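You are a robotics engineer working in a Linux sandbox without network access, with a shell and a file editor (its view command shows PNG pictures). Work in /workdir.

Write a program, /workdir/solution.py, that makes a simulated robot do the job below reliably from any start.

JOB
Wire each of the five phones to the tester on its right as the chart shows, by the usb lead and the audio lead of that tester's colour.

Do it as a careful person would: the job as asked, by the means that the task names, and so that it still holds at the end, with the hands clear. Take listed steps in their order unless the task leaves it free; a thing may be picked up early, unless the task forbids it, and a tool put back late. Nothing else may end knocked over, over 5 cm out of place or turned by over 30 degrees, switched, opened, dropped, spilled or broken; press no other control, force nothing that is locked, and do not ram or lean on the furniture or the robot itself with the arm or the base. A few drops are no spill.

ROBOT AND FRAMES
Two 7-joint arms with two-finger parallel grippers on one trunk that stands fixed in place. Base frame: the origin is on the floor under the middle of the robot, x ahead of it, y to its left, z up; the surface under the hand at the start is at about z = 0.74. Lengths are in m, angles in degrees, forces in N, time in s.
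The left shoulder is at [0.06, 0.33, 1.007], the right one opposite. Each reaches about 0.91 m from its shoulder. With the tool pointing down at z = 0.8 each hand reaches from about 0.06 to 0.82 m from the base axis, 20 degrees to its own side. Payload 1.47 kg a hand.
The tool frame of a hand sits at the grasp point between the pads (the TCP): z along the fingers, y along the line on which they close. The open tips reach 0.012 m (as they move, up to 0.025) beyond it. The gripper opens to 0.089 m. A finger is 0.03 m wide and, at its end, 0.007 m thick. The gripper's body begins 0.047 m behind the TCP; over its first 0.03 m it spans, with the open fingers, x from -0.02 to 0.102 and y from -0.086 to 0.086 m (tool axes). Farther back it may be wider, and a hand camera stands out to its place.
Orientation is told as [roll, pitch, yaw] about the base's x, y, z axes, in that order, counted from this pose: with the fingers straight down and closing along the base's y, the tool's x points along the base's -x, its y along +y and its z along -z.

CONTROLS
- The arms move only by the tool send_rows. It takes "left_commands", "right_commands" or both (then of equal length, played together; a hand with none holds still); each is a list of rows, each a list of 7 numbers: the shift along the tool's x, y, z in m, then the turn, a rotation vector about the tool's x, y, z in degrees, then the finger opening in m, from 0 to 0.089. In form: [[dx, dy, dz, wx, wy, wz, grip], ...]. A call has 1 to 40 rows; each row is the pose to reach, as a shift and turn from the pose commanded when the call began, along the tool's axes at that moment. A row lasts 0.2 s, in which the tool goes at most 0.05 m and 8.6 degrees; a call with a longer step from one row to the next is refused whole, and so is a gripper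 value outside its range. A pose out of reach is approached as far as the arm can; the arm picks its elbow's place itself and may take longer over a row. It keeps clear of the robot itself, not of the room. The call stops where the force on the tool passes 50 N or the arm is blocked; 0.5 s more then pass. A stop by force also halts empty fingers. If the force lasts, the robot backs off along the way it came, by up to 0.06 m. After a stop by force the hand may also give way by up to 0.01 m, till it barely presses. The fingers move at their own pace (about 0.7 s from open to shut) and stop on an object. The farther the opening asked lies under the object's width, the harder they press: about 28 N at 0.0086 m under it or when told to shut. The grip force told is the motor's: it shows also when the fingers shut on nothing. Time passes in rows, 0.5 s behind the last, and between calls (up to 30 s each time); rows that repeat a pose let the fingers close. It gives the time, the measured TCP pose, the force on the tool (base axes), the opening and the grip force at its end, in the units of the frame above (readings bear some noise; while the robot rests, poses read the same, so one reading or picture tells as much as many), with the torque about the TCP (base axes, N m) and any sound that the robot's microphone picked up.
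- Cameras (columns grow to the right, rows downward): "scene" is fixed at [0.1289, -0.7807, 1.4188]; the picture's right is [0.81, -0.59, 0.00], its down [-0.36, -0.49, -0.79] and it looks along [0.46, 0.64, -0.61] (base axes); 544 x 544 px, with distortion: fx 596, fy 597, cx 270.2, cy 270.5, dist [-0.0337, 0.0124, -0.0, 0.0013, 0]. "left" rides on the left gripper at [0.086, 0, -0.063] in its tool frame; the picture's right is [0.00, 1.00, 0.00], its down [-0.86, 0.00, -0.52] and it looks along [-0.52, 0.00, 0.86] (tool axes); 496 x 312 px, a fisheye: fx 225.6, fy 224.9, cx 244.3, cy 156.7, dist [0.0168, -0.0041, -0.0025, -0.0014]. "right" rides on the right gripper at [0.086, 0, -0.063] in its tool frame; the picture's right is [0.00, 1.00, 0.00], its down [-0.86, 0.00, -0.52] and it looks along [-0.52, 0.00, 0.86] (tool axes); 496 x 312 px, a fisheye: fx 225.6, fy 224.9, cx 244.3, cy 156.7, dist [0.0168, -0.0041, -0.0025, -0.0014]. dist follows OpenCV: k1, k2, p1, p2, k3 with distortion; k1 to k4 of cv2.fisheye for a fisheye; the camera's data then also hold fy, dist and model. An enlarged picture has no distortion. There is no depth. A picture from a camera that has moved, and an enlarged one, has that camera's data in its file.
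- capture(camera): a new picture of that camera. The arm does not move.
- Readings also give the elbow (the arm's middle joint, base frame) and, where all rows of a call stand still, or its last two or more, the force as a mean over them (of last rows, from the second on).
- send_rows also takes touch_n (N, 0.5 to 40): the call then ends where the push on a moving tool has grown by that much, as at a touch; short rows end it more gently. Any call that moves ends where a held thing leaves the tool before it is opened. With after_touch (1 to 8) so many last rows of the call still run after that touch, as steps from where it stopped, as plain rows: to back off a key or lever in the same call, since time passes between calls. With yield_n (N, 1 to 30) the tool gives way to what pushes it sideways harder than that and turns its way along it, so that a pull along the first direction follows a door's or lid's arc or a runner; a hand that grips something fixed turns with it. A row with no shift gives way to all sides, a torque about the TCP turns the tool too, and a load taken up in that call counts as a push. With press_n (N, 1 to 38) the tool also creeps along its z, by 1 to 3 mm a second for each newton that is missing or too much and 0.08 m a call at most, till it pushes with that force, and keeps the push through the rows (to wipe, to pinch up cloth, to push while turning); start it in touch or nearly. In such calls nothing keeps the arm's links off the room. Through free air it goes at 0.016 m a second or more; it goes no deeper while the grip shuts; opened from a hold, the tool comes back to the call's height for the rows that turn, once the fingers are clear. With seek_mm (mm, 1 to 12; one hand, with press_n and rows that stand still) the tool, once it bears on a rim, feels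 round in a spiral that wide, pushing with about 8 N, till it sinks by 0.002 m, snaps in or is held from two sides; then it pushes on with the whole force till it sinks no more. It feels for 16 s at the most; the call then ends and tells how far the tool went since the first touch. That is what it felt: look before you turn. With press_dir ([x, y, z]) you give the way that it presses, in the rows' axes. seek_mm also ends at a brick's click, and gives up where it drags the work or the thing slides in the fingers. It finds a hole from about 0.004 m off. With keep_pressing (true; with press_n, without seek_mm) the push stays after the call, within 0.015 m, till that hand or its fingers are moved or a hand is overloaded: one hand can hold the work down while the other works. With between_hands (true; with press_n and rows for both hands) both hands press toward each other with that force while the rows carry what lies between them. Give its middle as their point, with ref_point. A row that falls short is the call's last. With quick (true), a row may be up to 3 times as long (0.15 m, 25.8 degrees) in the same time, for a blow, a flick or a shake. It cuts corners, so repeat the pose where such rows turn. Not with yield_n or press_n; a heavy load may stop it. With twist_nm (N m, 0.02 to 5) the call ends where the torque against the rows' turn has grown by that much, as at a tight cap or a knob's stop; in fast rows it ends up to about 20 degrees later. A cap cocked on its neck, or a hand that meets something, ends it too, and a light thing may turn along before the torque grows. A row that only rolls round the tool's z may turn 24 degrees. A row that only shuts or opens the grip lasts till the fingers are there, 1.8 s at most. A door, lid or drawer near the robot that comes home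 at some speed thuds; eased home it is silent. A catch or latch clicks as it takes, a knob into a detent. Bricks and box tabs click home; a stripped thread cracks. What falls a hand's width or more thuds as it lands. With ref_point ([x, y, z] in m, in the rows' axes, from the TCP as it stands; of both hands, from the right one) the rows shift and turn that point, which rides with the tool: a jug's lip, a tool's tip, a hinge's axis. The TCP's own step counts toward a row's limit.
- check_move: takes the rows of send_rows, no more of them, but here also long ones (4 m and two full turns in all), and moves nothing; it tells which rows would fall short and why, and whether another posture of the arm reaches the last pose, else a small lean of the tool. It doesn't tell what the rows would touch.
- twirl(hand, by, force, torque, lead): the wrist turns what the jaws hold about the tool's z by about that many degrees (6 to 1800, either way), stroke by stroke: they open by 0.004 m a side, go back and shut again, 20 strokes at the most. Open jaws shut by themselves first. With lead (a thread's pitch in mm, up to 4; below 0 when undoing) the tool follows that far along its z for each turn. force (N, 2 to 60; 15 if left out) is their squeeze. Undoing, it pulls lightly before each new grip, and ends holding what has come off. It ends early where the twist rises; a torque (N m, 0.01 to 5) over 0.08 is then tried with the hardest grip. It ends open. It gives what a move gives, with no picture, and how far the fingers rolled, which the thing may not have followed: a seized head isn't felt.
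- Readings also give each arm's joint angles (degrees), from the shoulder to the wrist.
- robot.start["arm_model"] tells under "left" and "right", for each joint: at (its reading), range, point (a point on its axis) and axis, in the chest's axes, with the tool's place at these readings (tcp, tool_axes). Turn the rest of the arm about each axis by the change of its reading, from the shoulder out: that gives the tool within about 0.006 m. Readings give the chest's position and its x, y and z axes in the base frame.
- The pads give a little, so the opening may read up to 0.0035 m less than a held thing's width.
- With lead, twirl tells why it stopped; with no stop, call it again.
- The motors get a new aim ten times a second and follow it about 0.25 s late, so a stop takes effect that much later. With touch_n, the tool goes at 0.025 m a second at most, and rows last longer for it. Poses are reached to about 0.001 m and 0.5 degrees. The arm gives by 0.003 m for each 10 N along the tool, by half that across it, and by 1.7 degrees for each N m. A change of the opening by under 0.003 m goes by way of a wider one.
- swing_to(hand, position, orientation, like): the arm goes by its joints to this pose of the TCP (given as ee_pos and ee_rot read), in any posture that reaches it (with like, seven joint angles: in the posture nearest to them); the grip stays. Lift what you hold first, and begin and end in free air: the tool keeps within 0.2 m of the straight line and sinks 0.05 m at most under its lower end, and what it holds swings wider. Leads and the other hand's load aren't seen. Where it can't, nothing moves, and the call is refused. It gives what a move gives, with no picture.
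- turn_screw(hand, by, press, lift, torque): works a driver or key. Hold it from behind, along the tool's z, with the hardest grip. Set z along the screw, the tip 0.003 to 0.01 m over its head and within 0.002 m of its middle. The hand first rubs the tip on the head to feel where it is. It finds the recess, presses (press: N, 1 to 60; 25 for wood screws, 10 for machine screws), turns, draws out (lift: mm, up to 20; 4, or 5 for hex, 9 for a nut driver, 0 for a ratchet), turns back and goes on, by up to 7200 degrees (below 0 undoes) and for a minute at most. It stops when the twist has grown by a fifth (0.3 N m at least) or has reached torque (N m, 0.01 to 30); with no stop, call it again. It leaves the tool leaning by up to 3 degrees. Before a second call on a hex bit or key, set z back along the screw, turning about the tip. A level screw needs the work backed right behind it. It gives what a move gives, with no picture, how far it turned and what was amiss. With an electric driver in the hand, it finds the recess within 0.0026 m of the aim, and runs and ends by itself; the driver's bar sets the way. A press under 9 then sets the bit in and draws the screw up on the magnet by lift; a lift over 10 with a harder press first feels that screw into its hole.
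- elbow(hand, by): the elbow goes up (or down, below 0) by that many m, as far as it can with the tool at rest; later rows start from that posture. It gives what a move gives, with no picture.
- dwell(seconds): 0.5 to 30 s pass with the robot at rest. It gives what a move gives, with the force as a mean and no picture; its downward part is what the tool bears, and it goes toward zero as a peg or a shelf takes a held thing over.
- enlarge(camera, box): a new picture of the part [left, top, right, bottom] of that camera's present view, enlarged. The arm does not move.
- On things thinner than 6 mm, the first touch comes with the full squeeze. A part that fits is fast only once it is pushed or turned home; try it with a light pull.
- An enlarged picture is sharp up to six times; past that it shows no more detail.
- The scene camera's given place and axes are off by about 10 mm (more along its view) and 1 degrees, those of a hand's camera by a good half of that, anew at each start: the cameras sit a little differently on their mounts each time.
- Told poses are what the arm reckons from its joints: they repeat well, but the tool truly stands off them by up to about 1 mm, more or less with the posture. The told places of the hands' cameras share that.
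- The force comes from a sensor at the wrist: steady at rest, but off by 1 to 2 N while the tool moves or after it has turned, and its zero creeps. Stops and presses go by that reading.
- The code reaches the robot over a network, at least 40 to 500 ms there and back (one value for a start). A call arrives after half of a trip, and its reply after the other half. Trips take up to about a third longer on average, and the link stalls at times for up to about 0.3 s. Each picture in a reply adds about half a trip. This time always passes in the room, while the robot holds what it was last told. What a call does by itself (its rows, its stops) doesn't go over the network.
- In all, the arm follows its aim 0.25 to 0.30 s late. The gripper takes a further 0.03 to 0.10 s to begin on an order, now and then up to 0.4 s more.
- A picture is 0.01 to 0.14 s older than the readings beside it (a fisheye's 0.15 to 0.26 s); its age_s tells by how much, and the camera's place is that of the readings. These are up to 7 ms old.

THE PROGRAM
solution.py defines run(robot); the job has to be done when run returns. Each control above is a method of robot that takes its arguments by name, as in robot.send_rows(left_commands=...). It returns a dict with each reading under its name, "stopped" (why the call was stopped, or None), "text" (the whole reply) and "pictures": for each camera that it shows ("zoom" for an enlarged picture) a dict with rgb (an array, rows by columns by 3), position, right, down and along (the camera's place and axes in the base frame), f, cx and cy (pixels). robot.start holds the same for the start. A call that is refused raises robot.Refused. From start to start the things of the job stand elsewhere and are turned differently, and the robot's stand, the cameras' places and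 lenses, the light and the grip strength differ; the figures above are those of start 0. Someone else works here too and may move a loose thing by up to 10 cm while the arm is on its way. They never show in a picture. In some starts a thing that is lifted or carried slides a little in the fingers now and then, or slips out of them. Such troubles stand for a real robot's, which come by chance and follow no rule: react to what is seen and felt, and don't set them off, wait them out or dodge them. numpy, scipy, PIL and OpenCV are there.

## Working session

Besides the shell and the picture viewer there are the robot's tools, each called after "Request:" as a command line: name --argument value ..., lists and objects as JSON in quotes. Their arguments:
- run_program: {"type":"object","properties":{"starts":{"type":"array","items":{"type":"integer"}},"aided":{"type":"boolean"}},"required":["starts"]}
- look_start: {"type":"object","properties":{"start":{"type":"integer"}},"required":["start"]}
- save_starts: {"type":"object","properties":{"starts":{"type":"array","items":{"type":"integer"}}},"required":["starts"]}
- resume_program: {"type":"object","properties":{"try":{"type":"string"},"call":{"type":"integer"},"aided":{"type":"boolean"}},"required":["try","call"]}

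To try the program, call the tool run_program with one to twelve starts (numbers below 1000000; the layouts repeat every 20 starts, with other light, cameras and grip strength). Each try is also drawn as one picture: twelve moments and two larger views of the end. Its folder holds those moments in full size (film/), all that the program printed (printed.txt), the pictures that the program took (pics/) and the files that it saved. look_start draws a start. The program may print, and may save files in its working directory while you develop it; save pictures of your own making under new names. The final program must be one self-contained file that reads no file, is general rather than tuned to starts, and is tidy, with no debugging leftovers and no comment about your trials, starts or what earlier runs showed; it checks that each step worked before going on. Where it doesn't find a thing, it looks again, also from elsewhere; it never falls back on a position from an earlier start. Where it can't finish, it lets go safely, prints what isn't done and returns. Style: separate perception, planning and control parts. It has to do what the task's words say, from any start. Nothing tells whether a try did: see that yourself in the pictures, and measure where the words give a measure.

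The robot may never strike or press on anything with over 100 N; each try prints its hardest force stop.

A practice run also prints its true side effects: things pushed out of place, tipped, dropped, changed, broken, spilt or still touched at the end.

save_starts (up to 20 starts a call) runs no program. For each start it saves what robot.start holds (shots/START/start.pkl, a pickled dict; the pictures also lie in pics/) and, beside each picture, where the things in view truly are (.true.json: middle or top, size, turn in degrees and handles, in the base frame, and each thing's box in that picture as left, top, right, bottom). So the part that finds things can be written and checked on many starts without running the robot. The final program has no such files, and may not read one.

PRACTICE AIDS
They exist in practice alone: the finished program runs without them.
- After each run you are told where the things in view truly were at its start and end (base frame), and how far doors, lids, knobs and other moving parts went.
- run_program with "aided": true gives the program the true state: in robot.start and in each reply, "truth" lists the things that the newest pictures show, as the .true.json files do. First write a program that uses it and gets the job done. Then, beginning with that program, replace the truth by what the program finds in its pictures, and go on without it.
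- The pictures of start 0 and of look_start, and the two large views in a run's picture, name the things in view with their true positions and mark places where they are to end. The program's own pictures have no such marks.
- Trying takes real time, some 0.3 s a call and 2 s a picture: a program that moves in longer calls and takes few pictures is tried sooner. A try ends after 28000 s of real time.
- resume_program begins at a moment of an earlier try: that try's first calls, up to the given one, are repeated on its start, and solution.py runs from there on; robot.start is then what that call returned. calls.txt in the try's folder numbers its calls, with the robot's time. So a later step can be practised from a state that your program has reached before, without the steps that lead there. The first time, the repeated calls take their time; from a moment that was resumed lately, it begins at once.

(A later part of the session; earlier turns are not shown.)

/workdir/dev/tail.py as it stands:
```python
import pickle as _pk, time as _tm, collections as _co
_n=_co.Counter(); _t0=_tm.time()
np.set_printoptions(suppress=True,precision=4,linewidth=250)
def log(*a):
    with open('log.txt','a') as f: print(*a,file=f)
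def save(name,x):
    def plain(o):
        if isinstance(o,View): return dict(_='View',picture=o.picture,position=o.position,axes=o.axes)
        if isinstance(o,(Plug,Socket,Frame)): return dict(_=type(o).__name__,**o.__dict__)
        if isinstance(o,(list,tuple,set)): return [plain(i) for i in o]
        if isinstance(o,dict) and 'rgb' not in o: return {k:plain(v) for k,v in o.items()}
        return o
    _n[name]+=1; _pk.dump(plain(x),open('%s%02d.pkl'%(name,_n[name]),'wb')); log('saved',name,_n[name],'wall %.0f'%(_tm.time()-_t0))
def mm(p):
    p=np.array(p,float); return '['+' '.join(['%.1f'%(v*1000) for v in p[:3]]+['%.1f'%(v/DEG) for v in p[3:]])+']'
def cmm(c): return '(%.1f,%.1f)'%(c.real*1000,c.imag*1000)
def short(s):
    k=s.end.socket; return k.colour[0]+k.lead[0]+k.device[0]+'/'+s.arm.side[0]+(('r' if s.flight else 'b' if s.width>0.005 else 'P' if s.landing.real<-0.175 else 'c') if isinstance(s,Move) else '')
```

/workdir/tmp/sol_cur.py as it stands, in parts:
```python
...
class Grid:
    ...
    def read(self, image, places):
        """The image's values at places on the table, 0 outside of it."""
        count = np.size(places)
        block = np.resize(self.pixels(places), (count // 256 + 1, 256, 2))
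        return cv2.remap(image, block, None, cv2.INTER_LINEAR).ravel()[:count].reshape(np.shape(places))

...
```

```bash
cd /workdir; sed -n 305,405p src/40_plan.py; cat src/50_control.py
```

```text
    def doubt(self, step):
        """The cost of trying yet again to plug an end in from where it lies."""
        return sum(2.5 + 1.5 * (side == step.arm.side) for socket, side in self.setbacks if socket == step.end.socket)

    def weariness(self, grasp):
        """The cost of moving the lead yet again, by that grasp."""
        return 1.5 * len(self.landings) + 5 * nearness(grasp.place, self.failed_grasps)


class Progress:
    """What is done and what was tried."""

    def __init__(self, sockets):
        self.sockets, self.seated, self.records = sockets, set(), defaultdict(Record)

    @property
    def open_sockets(self):
        return [socket for socket in self.sockets if socket not in self.seated]

    def note(self, step, worked):
        record = self.records[step.end.socket.key]
        record.steps += 1
        if isinstance(step, PlugIn) and worked:
            self.seated.add(step.end.socket)
        elif isinstance(step, PlugIn):
            record.setbacks.append((step.end.socket, step.arm.side))
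        elif worked:
            record.landings.append(step.landing)
            record.setbacks.clear()
        else:
            record.failed_grasps.append(step.grasp.place)


def nearness(places, spots, radius=0.012):
    """About 1 for each of the spots that lies at a place, fading with the distance."""
    return sum(np.exp(-np.abs((places - spot) / radius) ** 2) for spot in spots)


def cheapest(offers):
    return min(offers, key=lambda offer: offer[0], default=NO_OFFER)


def remembered(method):
    """Keeps the answers of a planner's method, for as long as that planner lives."""
    def answer(planner, *arguments):
        if (method, arguments) not in planner.answers:
            planner.answers[method, arguments] = method(planner, *arguments)
        return planner.answers[method, arguments]
    return answer


class Planner:
    """Picks the next step from a look at the table. Each way to get on is an offer (cost, step),
    whose cost stands for the risk that it fails or leaves things worse than they are."""

    def __init__(self, table, progress, arms):
        self.table, self.progress, self.records, self.arms = table, progress, progress.records, arms
        self.leads = [lead for colour in COLOURS for lead in table.leads(colour, progress.sockets, progress.seated)]
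        self.room, self.answers = Room(table, progress.seated), {}

    def next_step(self):
        """The most promising step, or None."""
        offers = [(cost - URGENCY * lead.half_wired, step) for lead in self.leads if self.may_try(lead)
                  for cost, step in self.offers(lead) if cost < np.inf]
        log('leads', [(l.key[0][0] + l.key[1][0], [e.plug and (cmm(e.plug.middle), round(e.plug.yaw / DEG)) for e in l.ends]) for l in self.leads if self.records[l.key].steps or not l.whole])  #DBG
        log('offers', ' '.join('%s:%.1f' % (getattr(o[1], 'why', '') + short(o[1]), o[0]) for o in sorted(offers, key=lambda o: o[0])[:12]))  #DBG
        step = cheapest(offers)[1]
        if isinstance(step, PlugIn):
            lead = next(lead for lead in self.leads if step.end in lead.ends)
            step.refuge = LANDING_PLACES[np.argmin(self.plug_landings(lead, step.end) + 100 * ~step.arm.reaches(LANDING_PLACES))]
        return step

    def may_try(self, lead):
        return self.records[lead.key].steps < STEPS_PER_LEAD

    def others(self, lead):
        return [other for other in self.leads if other is not lead]

    @remembered
    def room_without(self, lead):
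        return Room(self.table, self.progress.seated, lead)

    def mouths_of(self, lead):
        return 1j * np.array([socket.left for socket in self.progress.sockets if socket.key == lead.key])

    def offers(self, lead):
        """Yields the offers for a lead: to plug it in from where it lies, to carry it to its
        station first, or to lay one of its plugs where it is easier to take."""
        mouths, is_loose = self.mouths_of(lead), not lead.half_wired

        def harms(swept):
            return {other: burden(lead, other)
                    + max(swept * sweeping(lead, mouths, other), is_loose * covering(lead, mouths, other))
                    for other in self.others(lead)}

        direct = cheapest(self.plug_ins(lead))
        yield self.with_way_cleared(direct, harms(6 * is_loose), lead)
        if is_loose:
            yield self.with_way_cleared(cheapest(self.relays(lead, self.landings_at_station(lead))), harms(0), lead)
        if direct[0] > FAIR_RISK:
# ======================================================================================
# Control: hands
# ======================================================================================

ROW_TIME, ROWS_PER_CALL = 0.2, 40
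MAX_STEP, MAX_TURN = 0.045, 8 * DEG
HOVER_HEIGHT = 0.075        # at which the finger tips clear the rack

# Joint angles with the elbow out, which leave the wrist room to turn either way; the second
# set gives the same shape with the shoulder turned round.
POSTURES = [[-75, 48, 112, 110, -36, 95, -135], [105, -48, -68, 110, -36, 95, -135]]
ELBOW_HEIGHTS = (1.16, 1.25)
FOLDED_ELBOW = 155          # degrees, beyond which the hand may meet its own upper arm


class Setback(Exception):
    """A step did not work. The hands let go, and the table is looked at afresh."""


def tool_frame(pose):
    """The TCP and the tool's axes for a pose (x, y, z, roll, pitch, yaw) of the finger tips."""
    axes = turn(*pose[3:]) @ TOOL_DOWN
    return pose[:3] - FINGER_REACH * axes[:, 2], axes


def along_legs(waypoints, speed, smoothing=2, rest=0):
    """Poses, one for each row, along straight legs; smoothed over some rows, with some at rest after them."""
    waypoints = np.array(waypoints)
    legs = np.diff(waypoints, axis=0)
    turns = np.linalg.norm(legs[:, 3:], axis=1)
    lengths = np.linalg.norm(legs[:, :3], axis=1) + FINGER_REACH * turns
    marks = np.append(0, np.cumsum(np.maximum(lengths / min(speed * ROW_TIME, MAX_STEP), turns / MAX_TURN) + 1e-6))
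    count = int(np.ceil(marks[-1]))
    progress = np.arange(2 - smoothing, count + smoothing + rest) / count * marks[-1]
    return np.stack([np.convolve(np.interp(progress, marks, column), np.ones(smoothing) / smoothing, "valid")
                     for column in waypoints.T], axis=1)


class Hand:
    """One arm with its gripper and camera. Poses are those of the middle of the finger tips."""

    def __init__(self, body, side):
        self.body, self.side, self.sign = body, side, SIDES[side]
        self.frame, self.mount_error = Frame(NOMINAL_TABLE_Z * UP), np.zeros(6)
        self.pose = self.measured_pose()
        self.opening = min(self.width, WIDE_OPEN)
        self.first_sight = body.readings["pictures"][side], self.frame, tool_frame(self.pose)

    def reading(self, name):
        return self.body.readings[f"{self.side}_{name}"]

    @property
    def width(self):
        return self.reading("grip_width")

    def use_frame(self, frame, mount_error):
        self.frame, self.mount_error = frame, mount_error
        self.pose = self.measured_pose()

    def measured_pose(self):
        angles = np.radians(self.reading("ee_rot"))
        angles[2] = own_yaw(self.side, angles[2] - self.frame.yaw)
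        return np.append(self.frame.from_base(self.reading("ee_pos")) - FINGER_REACH * turn(*angles) @ UP, angles)

    def is_at(self, pose, slack=1):
        gap = self.measured_pose() - pose
        return np.linalg.norm(gap[:3]) < slack * 3 * MM and np.linalg.norm(wrap(gap[3:])) < slack * 1.5 * DEG

    def rows(self, poses):
        origin, axes = tool_frame(self.pose)
        rows = []
        for tcp, new_axes in map(tool_frame, poses):
            twist = Rotation.from_matrix(axes.T @ new_axes).as_rotvec(degrees=True)
            rows.append([*((tcp - origin) @ axes).tolist(), *twist.tolist(), float(self.opening)])
        return rows

    def go(self, *waypoints, speed=0.2, smoothing=2, rest=0, **options):
        """Moves through the waypoints; tells whether it got there."""
        return self.body.play({self: along_legs([self.pose, *waypoints], speed, smoothing, rest)}, **options)

    def grip(self, opening, *waypoints, speed=0.12):
        """Sets the fingers, then moves on through the waypoints, if any; gives the opening reached."""
        self.opening = min(opening, WIDE_OPEN)
        path = along_legs([self.pose, *waypoints], speed) if waypoints else [self.pose]
        self.body.play({self: np.array([self.pose, *path])})
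        return self.width

    def way_to(self, pose):
        """Waypoints to a pose, led in by a rise clear of the rack if the hand is low."""
        return [raised(self.pose, HOVER_HEIGHT), pose] if self.pose[2] < 0.055 else [pose]

    def catch_up(self, pose):
        """Gets the hand to a pose that it may have fallen short of. Close to the shoulder it first makes
        room by going ahead; elsewhere a lower elbow gives the wrist more room."""
        for attempt in range(3):
            self.pose = self.measured_pose()
            if self.is_at(pose):
                break
            if attempt and self.reading("joint angles")[3] > FOLDED_ELBOW and self.pose[2] > 0.02:
                self.go(advanced(self.pose, 0.04))
                self.body.call("elbow", hand=self.side, by=0.04)
            elif attempt:
                self.body.call("elbow", hand=self.side, by=-0.03)
            self.go(*self.way_to(pose), rest=2)
        self.pose = self.measured_pose()
        return self.is_at(pose)

    def mend_posture(self):
        """Swings the arm into its working posture if it is in another one. The hand must be high up."""
        angles = self.reading("joint angles")
        if angles[1] > 0 > angles[6] and ELBOW_HEIGHTS[0] < self.reading("elbow")[2] < ELBOW_HEIGHTS[1]:
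            return
        for posture in POSTURES:
            try:
                self.body.call("swing_to", hand=self.side, position=list(self.reading("ee_pos")),
                               orientation=list(self.reading("ee_rot")), like=posture)
                break
            except Setback as e:
                log('swing refused', e)  #DBG
                continue
        log('swung', self.side, angles, self.reading("joint angles"), self.reading("elbow"), self.body.readings['time'], self.body.readings['stopped'])  #DBG
        self.pose = self.measured_pose()

    def view_of(self, picture):
        return View(picture, self.frame, self.mount_error)

    def look(self):
        return self.view_of(self.body.robot.capture(camera=self.side)["pictures"][self.side])

    def look_at(self, points):
        """An enlarged view that holds these points, as far as the camera sees them."""
        tcp, axes = tool_frame(self.measured_pose())
        picture, first_frame, (first_tcp, first_axes) = self.first_sight
        as_at_first = first_tcp + (np.reshape(points, (-1, 3)) - tcp) @ axes @ first_axes.T
        pixels = View(picture, first_frame, self.mount_error).project(as_at_first)
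        size = np.array(picture["rgb"].shape[1::-1])
        low = np.clip(pixels.min(axis=0), 0, size - 30)
        high = np.clip(pixels.max(axis=0), low + 30, size)
        box = [int(value) for value in (*low, *high)]
        return self.view_of(self.body.robot.enlarge(camera=self.side, box=box)["pictures"]["zoom"])


class Body:
    """The link to the robot, with its newest readings."""

    def __init__(self, robot):
        self.robot, self.readings = robot, robot.start
        self.pop_heard = False      # as when a plug is pulled out
        self.hands = {side: Hand(self, side) for side in SIDES}

    def call(self, control, **arguments):
        try:
            self.readings = getattr(self.robot, control)(**arguments)
        except self.robot.Refused as refusal:
            raise Setback(f"a move was refused: {refusal}") from refusal
        self.pop_heard |= self.heard("pop")

    def heard(self, sound):
        return sound in str(self.readings.get("heard"))

    def play(self, paths, **options):
        """Plays paths of poses for one hand or both; tells whether they ran to their ends."""
        length = max(map(len, paths.values()))
        turns_far = any(np.ptp(path[:, 5]) > 160 * DEG for path in paths.values())
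        for indices in np.array_split(np.arange(length), np.ceil(length / (20 if turns_far else ROWS_PER_CALL))):
            parts = {hand: path[np.minimum(indices, len(path) - 1)] for hand, path in paths.items()}
            self.call("send_rows", **{f"{hand.side}_commands": hand.rows(part) for hand, part in parts.items()}, **options)
            arrived = not self.readings["stopped"] and all(hand.is_at(part[-1], slack=3) for hand, part in parts.items())
            for hand, part in parts.items():
                hand.pose = part[-1] if arrived else hand.measured_pose()
                log('   ', hand.side[0], '%.1f' % self.readings['time'], len(part), mm(part[-1]), 'err', mm(hand.measured_pose() - part[-1]), 'F', np.round(hand.reading('contact_force'), 1), 'w %.1f' % (hand.width * 1000), np.round(hand.reading('joint angles')).astype(int), 'e%.2f' % hand.reading('elbow')[2], (self.readings['stopped'] or '')[:110], self.readings.get('heard', ''), '' if arrived or self.readings['stopped'] else 'SHORT ' + self.readings['text'][:300].replace('\n', ' '))  #DBG
            if not arrived:
                return False
        return True

    def travel(self, goals):
        """Takes empty hands through free air to their poses, and lets them come to rest.
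        Gives the hands that got there."""
        self.play({hand: along_legs([hand.pose, *hand.way_to(goal)], speed=0.22, rest=2) for hand, goal in goals.items()})
        return [hand for hand, goal in goals.items() if hand.catch_up(goal)]
```

```bash
cd /workdir; cat src/00_head.py; cat src/20_rack.py
```

```text
"""Wires five phones to their testers with the usb and audio leads of each tester's colour.

Before each step the hands' cameras survey the table, and the least risky step is picked: to
take a plug and push it home, to lift a lead by its bend and lay it down before its station, or to
get a lead out of another's way. At the end each socket is looked at, and a plug that stands out
or askew is pressed home. The file has four parts: the model of the things, perception, planning
and control; run() at the end ties them together.

Lengths are in m and angles in radians. Once the rack of stations is found, all places are told
in its frame: the origin lies on the table under the middle of the sockets' face, the first axis
points into the sockets, the second to the left and the third up. A place on the table is a
complex number, ahead + 1j * left, so that multiplying by heading(angle) turns it.
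"""
from collections import defaultdict
from dataclasses import dataclass, field, replace
from functools import cached_property, reduce
from itertools import combinations, product

import cv2
import numpy as np
from scipy import ndimage
from scipy.optimize import least_squares
from scipy.spatial.transform import Rotation

# ======================================================================================
# Model: the robot and the things of the job
# ======================================================================================

MM = 0.001
DEG = np.pi / 180
UP = np.array([0.0, 0.0, 1.0])

SIDES = {"left": 1, "right": -1}
TOOL_DOWN = np.diag([-1.0, 1.0, -1.0])
FINGER_REACH = 0.026        # from the TCP to the tips of nearly shut fingers
FINGER_HALF_WIDTH = 0.015
FINGER_THICKNESS = 0.007
KNUCKLE_THICKNESS = 0.028   # of a finger at the height of the sockets
WIDE_OPEN = 0.089
NOMINAL_TABLE_Z = 0.74

PAINTS = {"red": (3, 0.68), "yellow": (48, 0.75), "green": (129, 0.52), "blue": (220, 0.66), "purple": (270, 0.54)}
COLOURS = list(PAINTS)      # each paint is told by its hue in degrees and its saturation

CABLE_LENGTH = 0.32
CABLE_RADIUS = 0.0015
RELIEF_LENGTH = 0.009       # of the sleeve between a plug's body and its cable
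SLEEVE_RADIUS = 0.0028
BODY_HEIGHT = 0.0076
EDGE_RADIUS = 0.002         # of a plug's body


@dataclass(frozen=True)
class PlugShape:
    width: float
    length: float
    pin_length: float
    mouth: tuple            # half the width and half the height of its socket's mouth
    held_length: float      # of its outline, as the hand's camera sees it lying level in the fingers
    seated_length: float    # by which its body stands out from the face when it is home


PLUGS = {
    "small": PlugShape(0.0122, 0.0225, 0.007, (0.00475, 0.00185), 0.0242, 0.0225),
    "wide": PlugShape(0.0158, 0.026, 0.009, (0.00655, 0.00285), 0.0285, 0.026),
    "audio": PlugShape(0.0095, 0.0225, 0.014, (0.0023, 0.0023), 0.0231, 0.0211),
}

# For each lead: the device, the kind of plug and the offset to the left of the station's middle.
WIRING = {
    "usb": (("phone", "small", 0.0323), ("tester", "wide", -0.0265)),
    "audio": (("phone", "audio", 0.0584), ("tester", "audio", -0.0584)),
}
SOCKET_HEIGHT = 0.0358
SOCKET_RIM = 0.0007
STATION_PITCH = 0.158
PLATE_FRONT = -0.009        # the rack's base plate stands out in front of the face
TABLE_FRONT, TABLE_HALF_WIDTH = -0.3, 0.43
TESTER_OFFSET, TESTER_WIDTH, TESTER_LENGTH, TESTER_TOP = -0.0425, 0.064, 0.115, 0.049


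@dataclass(frozen=True)
class Socket:
    colour: str
    lead: str
    device: str
    kind: str
    left: float

    @property
    def key(self):
        return self.colour, self.lead

    @property
    def point(self):
        return above(1j * self.left, SOCKET_HEIGHT)

    def __str__(self):
        return f"{self.colour} {self.lead} lead into the {self.device}"


def sockets_of(colours):
    """All sockets of a rack whose testers have these colours from left to right."""
    return [Socket(colour, lead, device, kind, ((len(colours) - 1) / 2 - index) * STATION_PITCH + offset)
            for index, colour in enumerate(colours)
            for lead, ends in WIRING.items() for device, kind, offset in ends]


@dataclass(frozen=True)
class Frame:
    """A level frame, given by its origin and yaw in the robot's base frame."""
    origin: np.ndarray
    yaw: float = 0.0

    def to_base(self, points):
        return self.origin + np.asarray(points, float) @ turn(yaw=self.yaw).T

    def from_base(self, points):
        return (np.asarray(points, float) - self.origin) @ turn(yaw=self.yaw)


def heading(angle):
    return np.exp(1j * np.asarray(angle))


def wrap(angle):
    return (angle + np.pi) % (2 * np.pi) - np.pi


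def turn(roll=0.0, pitch=0.0, yaw=0.0):
    return Rotation.from_euler("xyz", [roll, pitch, yaw]).as_matrix()


def lattice(aheads, lefts):
    """All places with one of these distances ahead and one of these to the left."""
    return (np.reshape(aheads, (-1, 1)) + 1j * np.asarray(lefts)).ravel()


def rectangle(back, front, half_width):
    """The corners of a rectangle that lies along the first axis."""
    return lattice([back, front], [-half_width, half_width])[[0, 1, 3, 2]]


def above(places, height):
    """The points at that height over places on the table."""
    return np.stack(np.broadcast_arrays(np.real(places), np.imag(places), height), axis=-1)


def under(point):
    return complex(point[0], point[1])


# ======================================================================================
# Perception: the rack and its sockets
# ======================================================================================

LEAST_CONTRAST = 0.25
# The kinds of socket that are sought, how far off, at which depths of the camera, and how many a hand must see.
CALIBRATION_ROUNDS = [(["wide"], 0.036, (-0.016, 0, 0.016), 4), (PLUGS, 0.01, (-0.008, 0.008), 8), (PLUGS, 0.003, (0,), 12)]


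def find_testers(view):
    """Lists (colour, middle of the front edge) of what looks like a tester's top: a patch of its
    colour and size that ends sharply at the far end and on the side away from the camera."""
    grid = Grid(0.3 - 0.7j, 1.05 + 0.7j, 2 * MM)
    length, width, band = grid.cells(TESTER_LENGTH), grid.cells(TESTER_WIDTH), 4
    on_the_left = grid.places.imag > view.position[1]
    found = []
    for colour, strength in zip(COLOURS, view.sample(above(grid.places, TESTER_TOP), colour_strengths(view.rgb))):
        top = cv2.morphologyEx(strength, cv2.MORPH_CLOSE, disc(7))
        beyond = np.roll(cv2.blur(top, (width, band)), -(length + band) // 2, axis=0)
        strip = cv2.blur(top, (band, length))
        beside = np.where(on_the_left, *(np.roll(strip, way * (width + band) // 2, axis=1) for way in (-1, 1)))
        score = cv2.blur(top, (width, length)) - beyond - beside
        peaks = (score > 0.45) & (score == ndimage.maximum_filter(score, 41))
        found += [(colour, place - TESTER_LENGTH / 2) for place in grid.places[peaks]]
    return found


def find_rack(views):
    """The rack's rough frame and its testers' colours from left to right, or None if they are not
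    all seen in a row. The views are told in a frame on the table under the robot."""
    testers = [tester for view in views for tester in find_testers(view)]
    best, best_votes = None, 0
    for _, anchor in testers:
        slots = {}
        for colour, place in testers:
            shift = place - anchor
            slot = round(shift.imag / STATION_PITCH)
            if abs(shift.imag - slot * STATION_PITCH) < 0.03 and abs(shift.real) < 0.02 + 0.1 * abs(shift.imag):
                slots.setdefault((-slot, colour), []).append(place)
        order = sorted(slots)
        whole = (sorted(colour for _, colour in order) == sorted(COLOURS)
                 and np.all(np.diff([slot for slot, _ in order]) == 1))
        votes = sum(map(len, slots.values()))
        if whole and votes > best_votes:
            places = np.array([np.mean(slots[key]) for key in order])
            yaw = np.median([np.angle(one - other) for one, other in combinations(places, 2)]) - np.pi / 2
            middle = places.mean() - 1j * TESTER_OFFSET * heading(yaw)
            best = Frame(above(middle, NOMINAL_TABLE_Z), yaw), [colour for _, colour in order]
            best_votes = votes
    return best


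def mouth_outline(kind, grown):
    """Offsets, left + 1j * up, round a socket's mouth, that far outside of it."""
    half_width, half_height = PLUGS[kind].mouth
    if kind == "audio":
        return (half_width + grown) * heading(np.linspace(0, 2 * np.pi, 24, endpoint=False))
    steps = np.linspace(-0.85, 0.85, 6)
    return np.concatenate([lattice(steps * half_width, [-half_height - grown, half_height + grown]),
                           lattice([-half_width - grown, half_width + grown], steps * half_height)])


def find_socket(view, socket, reach):
    """The contrast and the middle of the clearest dark mouth in a light rim within reach of the socket's place."""
    if not view.shows(socket.point, margin=10):
        return 0, socket.point
    cell = 0.15 * MM if reach < 0.008 else 0.3 * MM
    span, pad = round(reach / cell), round(0.008 / cell)
    steps = np.arange(-span - pad, span + pad + 1) * cell
    points = socket.point + np.stack(np.meshgrid(0.0, steps, steps, indexing="ij"), axis=-1)[0]
    face = view.sample(points, [view.rgb.astype(np.float32).mean(axis=2)])[0]
    face = np.log(cv2.GaussianBlur(face, (0, 0), 1) + 12)

    def along_outline(grown):
        shifts = mouth_outline(socket.kind, grown) / cell + pad * (1 + 1j)
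        return np.stack([face[round(shift.real):, round(shift.imag):][:2 * span + 1, :2 * span + 1] for shift in shifts])

    rises = np.tanh((along_outline(SOCKET_RIM / 2) - along_outline(-0.6 * SOCKET_RIM)) / 0.5)
    score = cv2.GaussianBlur(rises.mean(axis=0) - 0.5 * rises.std(axis=0), (0, 0), 1)
    peak = np.unravel_index(np.argmax(score), score.shape)
    if score[peak] <= 0:
        return 0, socket.point
    weights = np.clip(score - 0.8 * score[peak], 0, None)
    labels, _ = ndimage.label(weights > 0)
    middle = np.array(ndimage.center_of_mass(weights * (labels == labels[peak])))
    return score[peak], socket.point + np.append(0, (middle - span) * cell)


def adjust(rack, sightings):
    """Fits the rack's frame and the cameras' mount errors to sightings (side, picture, socket, pixel).
    The hands may disagree a little about where the rack is, so each gets its own frame."""
    def unpack(values):
        return {side: (Frame(rack.origin + values[:3] + own[6:], rack.yaw + values[3]), own[:6])
                for side, own in zip(SIDES, values[4:].reshape(2, 9))}

    def misfits(values):
        fitted = unpack(values)
        seen = [(View(picture, *fitted[side]).project(socket.point) - pixel) / (0.003 * picture["f"])
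                for side, picture, socket, pixel in sightings]
        return np.concatenate([*seen, values / doubts])

    doubts = np.array([0.03, 0.03, 2 * MM, 0.05] + 2 * ([5 * MM, 5 * MM, 10 * MM] + [0.5 * DEG] * 3 + [0.7 * MM] * 3))
    return unpack(least_squares(misfits, np.zeros(len(doubts)), x_scale=doubts, loss="soft_l1", f_scale=1.5).x)


def calibrate(rack, shots):
    """Each hand's frame and mount error from shots (side, picture, sockets in it), or None if too few
    sockets are seen. The wide sockets, which are like nothing else, are sought first and farthest,
    and also as they would look from a camera that sits nearer or farther off."""
    fitted = {side: (rack, np.zeros(6)) for side in SIDES}
    for kinds, reach, depths, least in CALIBRATION_ROUNDS:
        sightings = []
        for side, picture, sockets in shots:
            frame, mount_error = fitted[side]
            for socket in (socket for socket in sockets if socket.kind in kinds):
                views = [View(picture, frame, mount_error + [0, 0, depth, 0, 0, 0]) for depth in depths]
                contrast, point, view = max(((*find_socket(view, socket, reach), view) for view in views), key=lambda find: find[0])
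                if contrast > LEAST_CONTRAST:
                    sightings.append((side, picture, socket, view.project(point)))
        log('sightings', [sum(sighting[0] == side for sighting in sightings) for side in SIDES])  #DBG
        if any(sum(sighting[0] == side for sighting in sightings) < least for side in SIDES):
            return None
        fitted = adjust(rack, sightings)
    return fitted
```

```bash
cd /workdir; for s in 178 180; do echo == $s; grep -n -E "^(close pu|SETBACK pu|move pu|held|push|offers|grasp)|w (7|8|9|1[0-5])\.[0-9] " runs/035_start$s/log.txt | grep -v " err .* w [2-9][0-9]" | tail -130 | cut -c1-150 | awk '{ if ($2=="r" || $2=="l") {print $1,$2,$3,"w",$(NF-9),$(NF-8),$(NF-10)} else print }' | tail -100; done
```

```text
== 178
768:close pup/r was (-152.5,-340.5) -20 [('(-151.1,-341.4)', -22, '24.9x11.6 m0.31')]
769:grasp open 29.6 0.003 [-22.   0.] PART -3
775: r 1205.4 w 7.6 [ w
776: r 1206.2 w 7.6 [ w
777: r 1213.3 w 7.6 [ w
779:SETBACK pup/r the plug lay on its side
785:offers pup/r:-16.0
789:close pup/r was (-63.1,-290.4) -6 [('(-62.6,-289.9)', -7, '19.9x13.2 m0.24')]
790:grasp open 22.2 None [-7.  0.] 
793: r 1230.0 w 14.4 [ w
794:SETBACK pup/r the fingers did not get just the plug
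801:offers pup/r:-12.0 pup/rb:-7.0
805:close pup/r was (-63.8,-290.1) -7 [('(-61.9,-290.4)', -8, '21.3x13.0 m0.25')]
806:grasp open 29.5 0.003 [-8.  0.] PART -13
815: r 1252.3 w 7.6 [ w
816: r 1253.1 w 7.6 [ w
817: r 1257.0 w w 7.6 ]
819:SETBACK pup/r the plug lay on its side
825:offers pup/r:-7.9 pup/rb:-6.8
829:close pup/r was (-67.9,-289.1) -11 [('(-66.7,-289.6)', -11, '23.8x11.4 m0.27')]
830:grasp open 21.2 None [-11.   0.] 
833: r 1272.4 w 7.6 [ w
834: r 1273.4 w 7.6 [ w
835: r 1277.3 w 7.6 [ w
837:SETBACK pup/r the plug lay on its side
843:offers pup/rb:-7.0 pup/r:-4.0
847:move pup/rb grasp (-75.6,-290.8) -12 open 19.0 None shift (0.0,0.0) landing (-70.0,-292.0)
850: r 1292.6 w 7.6 [ w
851: r 1293.6 w 7.6 [ w
852: r 1296.2 w 7.6 [ w
853: r 1298.6 w 7.6 [ w
854: r 1300.6 w 12.4 [ w
860:offers pup/r:-20.0
864:close pup/r was (-70.3,-294.6) -4 [('(-68.6,-295.0)', -5, '25.0x10.3 m0.25')]
865:grasp open 19.3 None [-5.  0.] 
868: r 1313.3 w 7.6 [ w
869: r 1314.3 w 7.6 [ w
870: r 1318.8 w 7.6 [ w
872:SETBACK pup/r the plug lay on its side
878:offers pup/r:-16.0
882:close pup/r was (-80.5,-310.9) -8 [('(-78.9,-311.6)', -9, '25.5x9.8 m0.25')]
883:grasp open 18.8 None [-9.  0.] 
886: r 1334.2 w 7.6 [ w
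887: r 1335.2 w 7.6 [ w
888: r 1339.1 w w 7.6 0.1]
890:SETBACK pup/r the plug lay on its side
897:offers pup/r:-12.0 pup/rb:-3.9
901:close pup/r was (-75.3,-309.5) -9 [('(-73.7,-309.1)', -10, '23.9x11.6 m0.26')]
902:grasp open 29.6 0.003 [-10.   0.] PART 11
912:SETBACK pup/r the fingers did not get just the plug
919:offers pup/r:-8.0 pup/rb:-3.9
923:close pup/r was (-74.3,-312.5) -7 [('(-73.5,-312.6)', -8, '22.7x13.1 m0.21')]
924:grasp open 22.1 None [-8.  0.] 
927: r 1377.8 w w 14.4 0.1]
928:SETBACK pup/r the fingers did not get just the plug
934:offers pup/r:-4.0 pup/rb:-3.9
938:close pup/r was (-73.8,-312.8) -8 [('(-73.0,-312.8)', -8, '22.9x12.9 m0.22')]
939:grasp open 30.9 0.003 [-8.  0.] PART 0
945: r 1396.4 w 7.6 [ w
946: r 1397.2 w 7.6 [ w
947: r 1401.3 w 7.6 [ w
949:SETBACK pup/r the plug lay on its side
954:offers pup/rb:-3.9 pup/r:0.0
958:move pup/rb grasp (-82.0,-309.1) -4 open 21.2 None shift (0.0,0.0) landing (-80.0,-312.0)
961: r 1416.5 w 13.6 [ w
962:SETBACK pup/rb the fingers did not get just that lead
968:offers pup/rc:-0.1 pup/r:0.0
972:move pup/rc grasp (-116.0,-309.9) 9 open 12.7 None shift (2.0,1.0) landing (-80.0,-312.0)
973: r 1428.7 w 12.8 [ w
974: r 1430.7 w w 12.8 ]
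985:offers pup/r:-20.0
989:close pup/r was (-85.0,-306.7) -10 [('(-84.1,-307.5)', -10, '23.6x12.7 m0.22')]
990:grasp open 30.7 0.003 [-10.   0.] PART 10
996: r 1457.3 w 7.6 [ w
997: r 1458.1 w 7.6 [ w
998: r 1463.9 w w 7.6 ]
1000:SETBACK pup/r the plug lay on its side
1005:offers pup/r:-15.8
1009:close pup/r was (-82.7,-248.1) 7 [('(-82.0,-248.4)', 7, '20.9x13.3 m0.22')]
1010:grasp open 19.3 None [7. 0.] 
1013: r 1479.2 w 14.4 [ w
1014:SETBACK pup/r the fingers did not get just the plug
1020:offers pup/r:-11.9 pup/rb:-0.7
1024:close pup/r was (-83.4,-247.1) 7 [('(-82.3,-247.3)', 6, '21.4x13.3 m0.23')]
1025:grasp open 28.3 0.003 [6. 0.] PART -2
1031: r 1497.3 w 14.4 [ w
1032:SETBACK pup/r the fingers did not get just the plug
1038:offers pup/r:-8.0 pup/rb:-0.8
1042:close pup/r was (-80.3,-245.8) 11 [('(-79.1,-246.2)', 10, '21.3x13.3 m0.22')]
1043:grasp open 22.3 None [10.  0.] 
1046: r 1512.6 w 14.4 [ w
1047:SETBACK pup/r the fingers did not get just the plug
1053:offers pup/r:-3.9 pup/rb:-0.7
1057:close pup/r was (-80.0,-247.3) 12 [('(-78.8,-247.0)', 11, '21.5x13.3 m0.22')]
1058:grasp open 28.3 0.003 [11.  0.] PART -2
1064: r 1531.3 w 14.4 [ w
1065:SETBACK pup/r the fingers did not get just the plug
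1072:offers 
1077:offers 
1082:offers 
== 180
694:offers put/rb:9.5 pup/rr:11.8 put/r:17.1
698:move put/rb grasp (-188.1,-374.1) -122 open 24.8 None shift (-0.5,0.0) landing (-100.0,-336.0)
711:offers pup/rr:12.0 put/rb:12.1 put/r:13.9
715:move pup/rr grasp (-200.7,-222.6) -121 open 14.2 None shift (-0.5,-1.0) landing (-110.0,-300.0)
716: r 1180.4 w -0.1] w 0.8
717: r 1182.5 w 0.5] w -0.1
723: r 1202.7 w w 7.2 -0.1]
730:offers pup/r:16.5 put/rb:16.9 pup/rr:17.8
734:close pup/r was (-126.7,-191.8) 41 [('(-125.7,-191.8)', 42, '21.4x12.5 m0.14')]
735:grasp open 35.1 0.003 [28.  0.] PART 22
745:SETBACK pup/r the fingers did not get just the plug
752:offers pup/r:11.5 put/rb:17.0 pup/rr:17.8
756:close pup/r was (-116.8,-204.5) 23 [('(-115.4,-203.9)', 24, '22.9x14.3 m0.20')]
757:grasp open 23.3 0.003 [24.  0.] 
760: r 1245.6 w 12.7 [ w
761: r 1246.5 w 12.7 [ w
762: r 1252.4 w 12.7 [ w
763:SETBACK pup/r the lead is caught or has slipped
764: r 1254.8 w 12.7 [ w
771:offers put/r:3.4 pup/rr:17.8
775:close put/r was (-118.9,-338.1) -3 [('(-118.4,-337.7)', -3, '27.0x16.2 m0.16')]
776:grasp open 34.2 0.003 [-3.  0.] PART 0
788:held reach [17.2 0.0 0.8] plug [1.2 0.2 0.0] droop 3.0 mouth [0.0 -0.2 0.1]
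790:push True [2.6 0.1 -0.0 -0.3 0.6 0.2]
798:offers pup/rc:-2.6
802:move pup/rc grasp (-94.3,-281.0) 19 open 11.1 None shift (-3.5,-0.5) landing (-60.0,-292.0)
803: r 1300.9 w 11.3 [ w
804: r 1303.0 w 11.3 [ w
816:offers pup/r:-20.0
820:close pup/r was (-45.4,-284.3) 5 [('(-45.3,-284.1)', 5, '23.9x12.9 m0.14')]
821:grasp open 21.9 None [5. 0.] 
824: r 1326.3 w 13.9 [ w
825:SETBACK pup/r the fingers did not get just the plug
832:offers pup/r:-16.0
836:close pup/r was (-45.8,-283.9) 5 [('(-45.2,-284.1)', 6, '23.9x12.9 m0.14')]
837:grasp open 21.9 None [6. 0.] 
840: r 1342.1 w 13.9 [ w
841:SETBACK pup/r the fingers did not get just the plug
848:offers pup/r:-12.0 pup/rb:-3.8
852:close pup/r was (-44.7,-283.4) 6 [('(-44.6,-283.2)', 7, '23.9x12.9 m0.14')]
853:grasp open 21.9 None [7. 0.] 
856: r 1358.0 w 13.9 [ w
857:SETBACK pup/r the fingers did not get just the plug
864:offers pup/r:-8.0 pup/rb:-3.8
868:close pup/r was (-44.9,-283.2) 8 [('(-44.4,-282.7)', 8, '23.9x12.9 m0.14')]
869:grasp open 21.9 None [8. 0.] 
872: r 1374.2 w 13.9 [ w
873:SETBACK pup/r the fingers did not get just the plug
880:offers pup/r:-4.0 pup/rb:-3.8
884:close pup/r was (-44.9,-283.0) 8 [('(-44.3,-283.2)', 9, '23.8x12.8 m0.14')]
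885:grasp open 21.8 None [9. 0.] 
888: r 1390.5 w 13.9 [ w
889:SETBACK pup/r the fingers did not get just the plug
897:offers pup/rb:-3.8 pup/r:0.0
901:move pup/rb grasp (-51.0,-283.4) 9 open 21.2 None shift (0.0,0.0) landing (-85.0,-284.0)
904: r 1407.9 w 13.9 [ w
905:SETBACK pup/rb the fingers did not get just that lead
912:offers pup/rc:-0.0 pup/r:0.0
916:move pup/rc grasp (-85.3,-289.2) 12 open 10.8 None shift (-1.0,0.0) landing (-85.0,-284.0)
917: r 1420.4 w 11.3 [ w
918: r 1422.5 w w 11.3 ]
923: r 1430.0 w 7.7 [ w
930:offers pup/r:-19.8
934:close pup/r was (-72.3,-277.8) 5 [('(-71.2,-277.4)', 5, '24.0x12.3 m0.22')]
935:grasp open 27.3 0.003 [5. 0.] PART -0
941: r 1450.8 w 13.7 [ w
942:SETBACK pup/r the fingers did not get just the plug
949:offers pup/r:-15.8
953:close pup/r was (-63.3,-277.4) 11 [('(-62.3,-277.1)', 10, '23.5x13.2 m0.18')]
954:grasp open 22.2 None [10.  0.] 
957: r 1468.1 w 14.4 [ w
958:SETBACK pup/r the fingers did not get just the plug
965:offers pup/r:-11.8 pup/rb:0.5
969:close pup/r was (-62.9,-277.0) 11 [('(-62.4,-276.8)', 10, '23.6x13.2 m0.18')]
970:grasp open 22.2 None [10.  0.] 
973: r 1486.0 w 14.4 [ w
974:SETBACK pup/r the fingers did not get just the plug
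980:offers pup/r:-7.8 pup/rb:0.4
984:close pup/r was (-63.3,-277.0) 11 [('(-62.7,-276.6)', 11, '23.5x13.3 m0.18')]
985:grasp open 22.3 None [11.  0.] 
988: r 1502.1 w 14.4 [ w
989:SETBACK pup/r the fingers did not get just the plug
995:offers pup/r:-3.4 pup/rb:0.1
999:close pup/r was (-63.3,-276.6) 11 [('(-62.4,-276.7)', 11, '23.5x13.3 m0.18')]
1000:grasp open 28.3 0.003 [11.  0.] PART 0
1006: r 1521.7 w 13.7 [ w
1007:SETBACK pup/r the fingers did not get just the plug
1013:offers pup/r:0.2 pup/rb:1.5
1017:close pup/r was (-60.3,-277.5) 13 [('(-59.8,-277.4)', 13, '23.6x13.2 m0.16')]
1018:grasp open 22.2 None [13.  0.] 
1021: r 1538.2 w 14.4 [ w
1022:SETBACK pup/r the fingers did not get just the plug
1028:offers pup/rb:1.4 pup/r:4.2
1032:move pup/rb grasp (-66.2,-280.2) 14 open 18.3 None shift (0.0,0.0) landing (-80.0,-308.0)
1035: r 1554.4 w 14.4 [ w
1036:SETBACK pup/rb the fingers did not get just that lead
1042:offers 
1047:offers 
1052:offers 
1075:push False [2.8 -0.1 0.1 -0.2 0.6 -0.0]
```

```bash
cd /workdir; cat > dev/tilted.py <<'EOF'
import glob,re
for f in sorted(glob.glob('runs/*/log.txt')):
    L=open(f).read().split('\n')
    for i,l in enumerate(L):
        if l.startswith('SETBACK') and 'did not get just the plug' in l:
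            m=re.search(r' w ([\d.]+) ',L[i-1]); t=L[i-1].split()[1] if m else None
            g=[x for x in L[max(i-12,0):i] if x.startswith('grasp')]
            if m and g and 'None' in g[-1]:
                print(f.split('/')[1], i, t, l.split()[1], m.group(1), g[-1])
EOF
python3 dev/tilted.py; nproc; free -g; wc -l runs/035_start180/calls.txt; grep -n -E " 13(1[6-9]|2[0-7])\." runs/035_start180/calls.txt | head; head -5 runs/035_start180/calls.txt; ls dev; cat dev/mk.sh
```

```text
013_start27 192 284.2 gap/r 12.6 grasp open 21.3 None [6. 0.]
013_start31 722 1135.7 rup/l 14.3 grasp open 21.7 None [55.  0.]
013_start31 736 1153.2 rup/l 13.9 grasp open 21.9 None [55.  0.]
013_start31 750 1171.0 rup/l 14.3 grasp open 21.8 None [56.  0.]
013_start31 777 1206.0 rup/l 14.3 grasp open 21.8 None [56.  0.]
017_start49 916 1323.3 pap/r 13.3 grasp open 22.8 None [14.  0.]
017_start49 931 1339.0 pap/r 12.9 grasp open 21.7 None [14.  0.]
017_start53 975 1413.2 pup/r 16.1 grasp open 25.0 None [-17.   0.]
017_start57 912 1244.1 rut/l 17.6 grasp open 27.7 None [42.  0.]
017_start59 766 1167.6 rut/l 18.0 grasp open 26.1 None [74.  0.]
028_start106 656 1087.1 bup/r 9.7 grasp open 17.0 None [-108.    0.] 
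028_start106 690 1150.8 bup/r 9.7 grasp open 18.5 None [-107.    0.] 
028_start106 1495 2075.7 bup/r 14.3 grasp open 22.1 None [11.  0.] 
029_start121 611 1254.8 bup/r 13.9 grasp open 21.8 None [-20.   0.] 
029_start121 644 1303.7 bup/r 14.4 grasp open 22.3 None [-15.   0.] 
029_start121 677 1352.0 bup/r 14.4 grasp open 22.2 None [-12.   0.] 
029_start129 517 923.6 bup/r 9.6 grasp open 18.5 None [-21.   0.] 
029_start129 532 942.0 bup/r 9.6 grasp open 18.5 None [-21.   0.] 
029_start129 547 959.4 bup/r 9.6 grasp open 18.5 None [-21.   0.] 
029_start129 562 976.9 bup/r 9.6 grasp open 18.5 None [-21.   0.] 
029_start129 577 994.6 bup/r 9.6 grasp open 18.5 None [-21.   0.] 
029_start129 592 1012.0 bup/r 9.6 grasp open 18.5 None [-21.   0.] 
029_start129 607 1029.6 bup/r 9.6 grasp open 18.5 None [-21.   0.] 
029_start129 622 1048.2 bup/r 9.6 grasp open 18.5 None [-21.   0.] 
030_start140 171 378.3 rup/l 13.5 grasp open 21.8 None [-15.   0.] 
030_start147 566 1037.7 gat/r 12.3 grasp open 19.2 None [-21.   0.] 
031_start150 145 275.4 pap/r 12.5 grasp open 19.1 None [4. 0.] 
031_start150 160 297.7 pap/r 12.5 grasp open 19.1 None [5. 0.] 
031_start150 190 342.5 pap/r 12.5 grasp open 19.0 None [4. 0.] 
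035_start174 648 1314.1 but/r 0.0 grasp open 23.6 None [-12.   0.] 
035_start178 793 1230.0 pup/r 14.4 grasp open 22.2 None [-7.  0.] 
035_start178 927 1377.8 pup/r 14.4 grasp open 22.1 None [-8.  0.] 
035_start178 1013 1479.2 pup/r 14.4 grasp open 19.3 None [7. 0.] 
035_start178 1046 1512.6 pup/r 14.4 grasp open 22.3 None [10.  0.] 
035_start180 824 1326.3 pup/r 13.9 grasp open 21.9 None [5. 0.] 
035_start180 840 1342.1 pup/r 13.9 grasp open 21.9 None [6. 0.] 
035_start180 856 1358.0 pup/r 13.9 grasp open 21.9 None [7. 0.] 
035_start180 872 1374.2 pup/r 13.9 grasp open 21.9 None [8. 0.] 
035_start180 888 1390.5 pup/r 13.9 grasp open 21.8 None [9. 0.] 
035_start180 957 1468.1 pup/r 14.4 grasp open 22.2 None [10.  0.] 
035_start180 973 1486.0 pup/r 14.4 grasp open 22.2 None [10.  0.] 
035_start180 988 1502.1 pup/r 14.4 grasp open 22.3 None [11.  0.] 
035_start180 1021 1538.2 pup/r 14.4 grasp open 22.2 None [13.  0.] 
2
               total        used        free      shared  buff/cache   available
Mem:               3           0           3           0           0           3
Swap:              0           0           0
870 runs/035_start180/calls.txt
659:659 1316.1 s enlarge
660:660 1317.0 s swing_to
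661:661 1320.4 s send_rows
662:662 1320.6 s enlarge
663:663 1323.0 s send_rows
664:664 1325.1 s send_rows
665:665 1326.3 s send_rows
1 3.5 s swing_to
2 7.9 s swing_to
3 9.7 s send_rows
4 9.9 s capture
5 10.2 s capture
an.py
b_hang.py
b_part.py
b_roll.py
b_sleeve.py
b_steps.py
cache.py
cases.py
clean.py
e10.py
e11.py
e2.py
e3.py
e4.py
e5.py
e6.py
e7.py
ed.py
geo.py
hcases.py
hl.sh
ik.py
last_pics.py
last_seats.py
ld.py
lg.sh
main1.py
main10.py
main11.py
main8.py
main9.py
main_skew.py
mk.sh
mkres.py
mont.py
relstat.py
res.sh
sh.py
showclose.py
sv.py
sv_clean.py
t.py
t_bends.py
t_bulk.py
t_cal.py
t_cal2.py
t_calres.py
t_close.py
t_cov.py
t_cov2.py
t_cross.py
t_cross2.py
t_drag.py
t_drag2.py
t_held.py
t_held2.py
t_land.py
t_leads.py
t_mem.py
t_pair.py
t_per.py
t_plan.py
t_seat.py
t_seat2.py
t_second.py
t_skew.py
t_sleeve.py
t_under.py
t_why.py
tail.py
tilted.py
xlib.py
#!/bin/bash
cd /workdir && cat src/*.py dev/tail.py dev/${1:-main1}.py > solution.py && python3 -c "import ast;ast.parse(open('solution.py').read())" && (python3 -m pyflakes solution.py 2>/dev/null || true)
```

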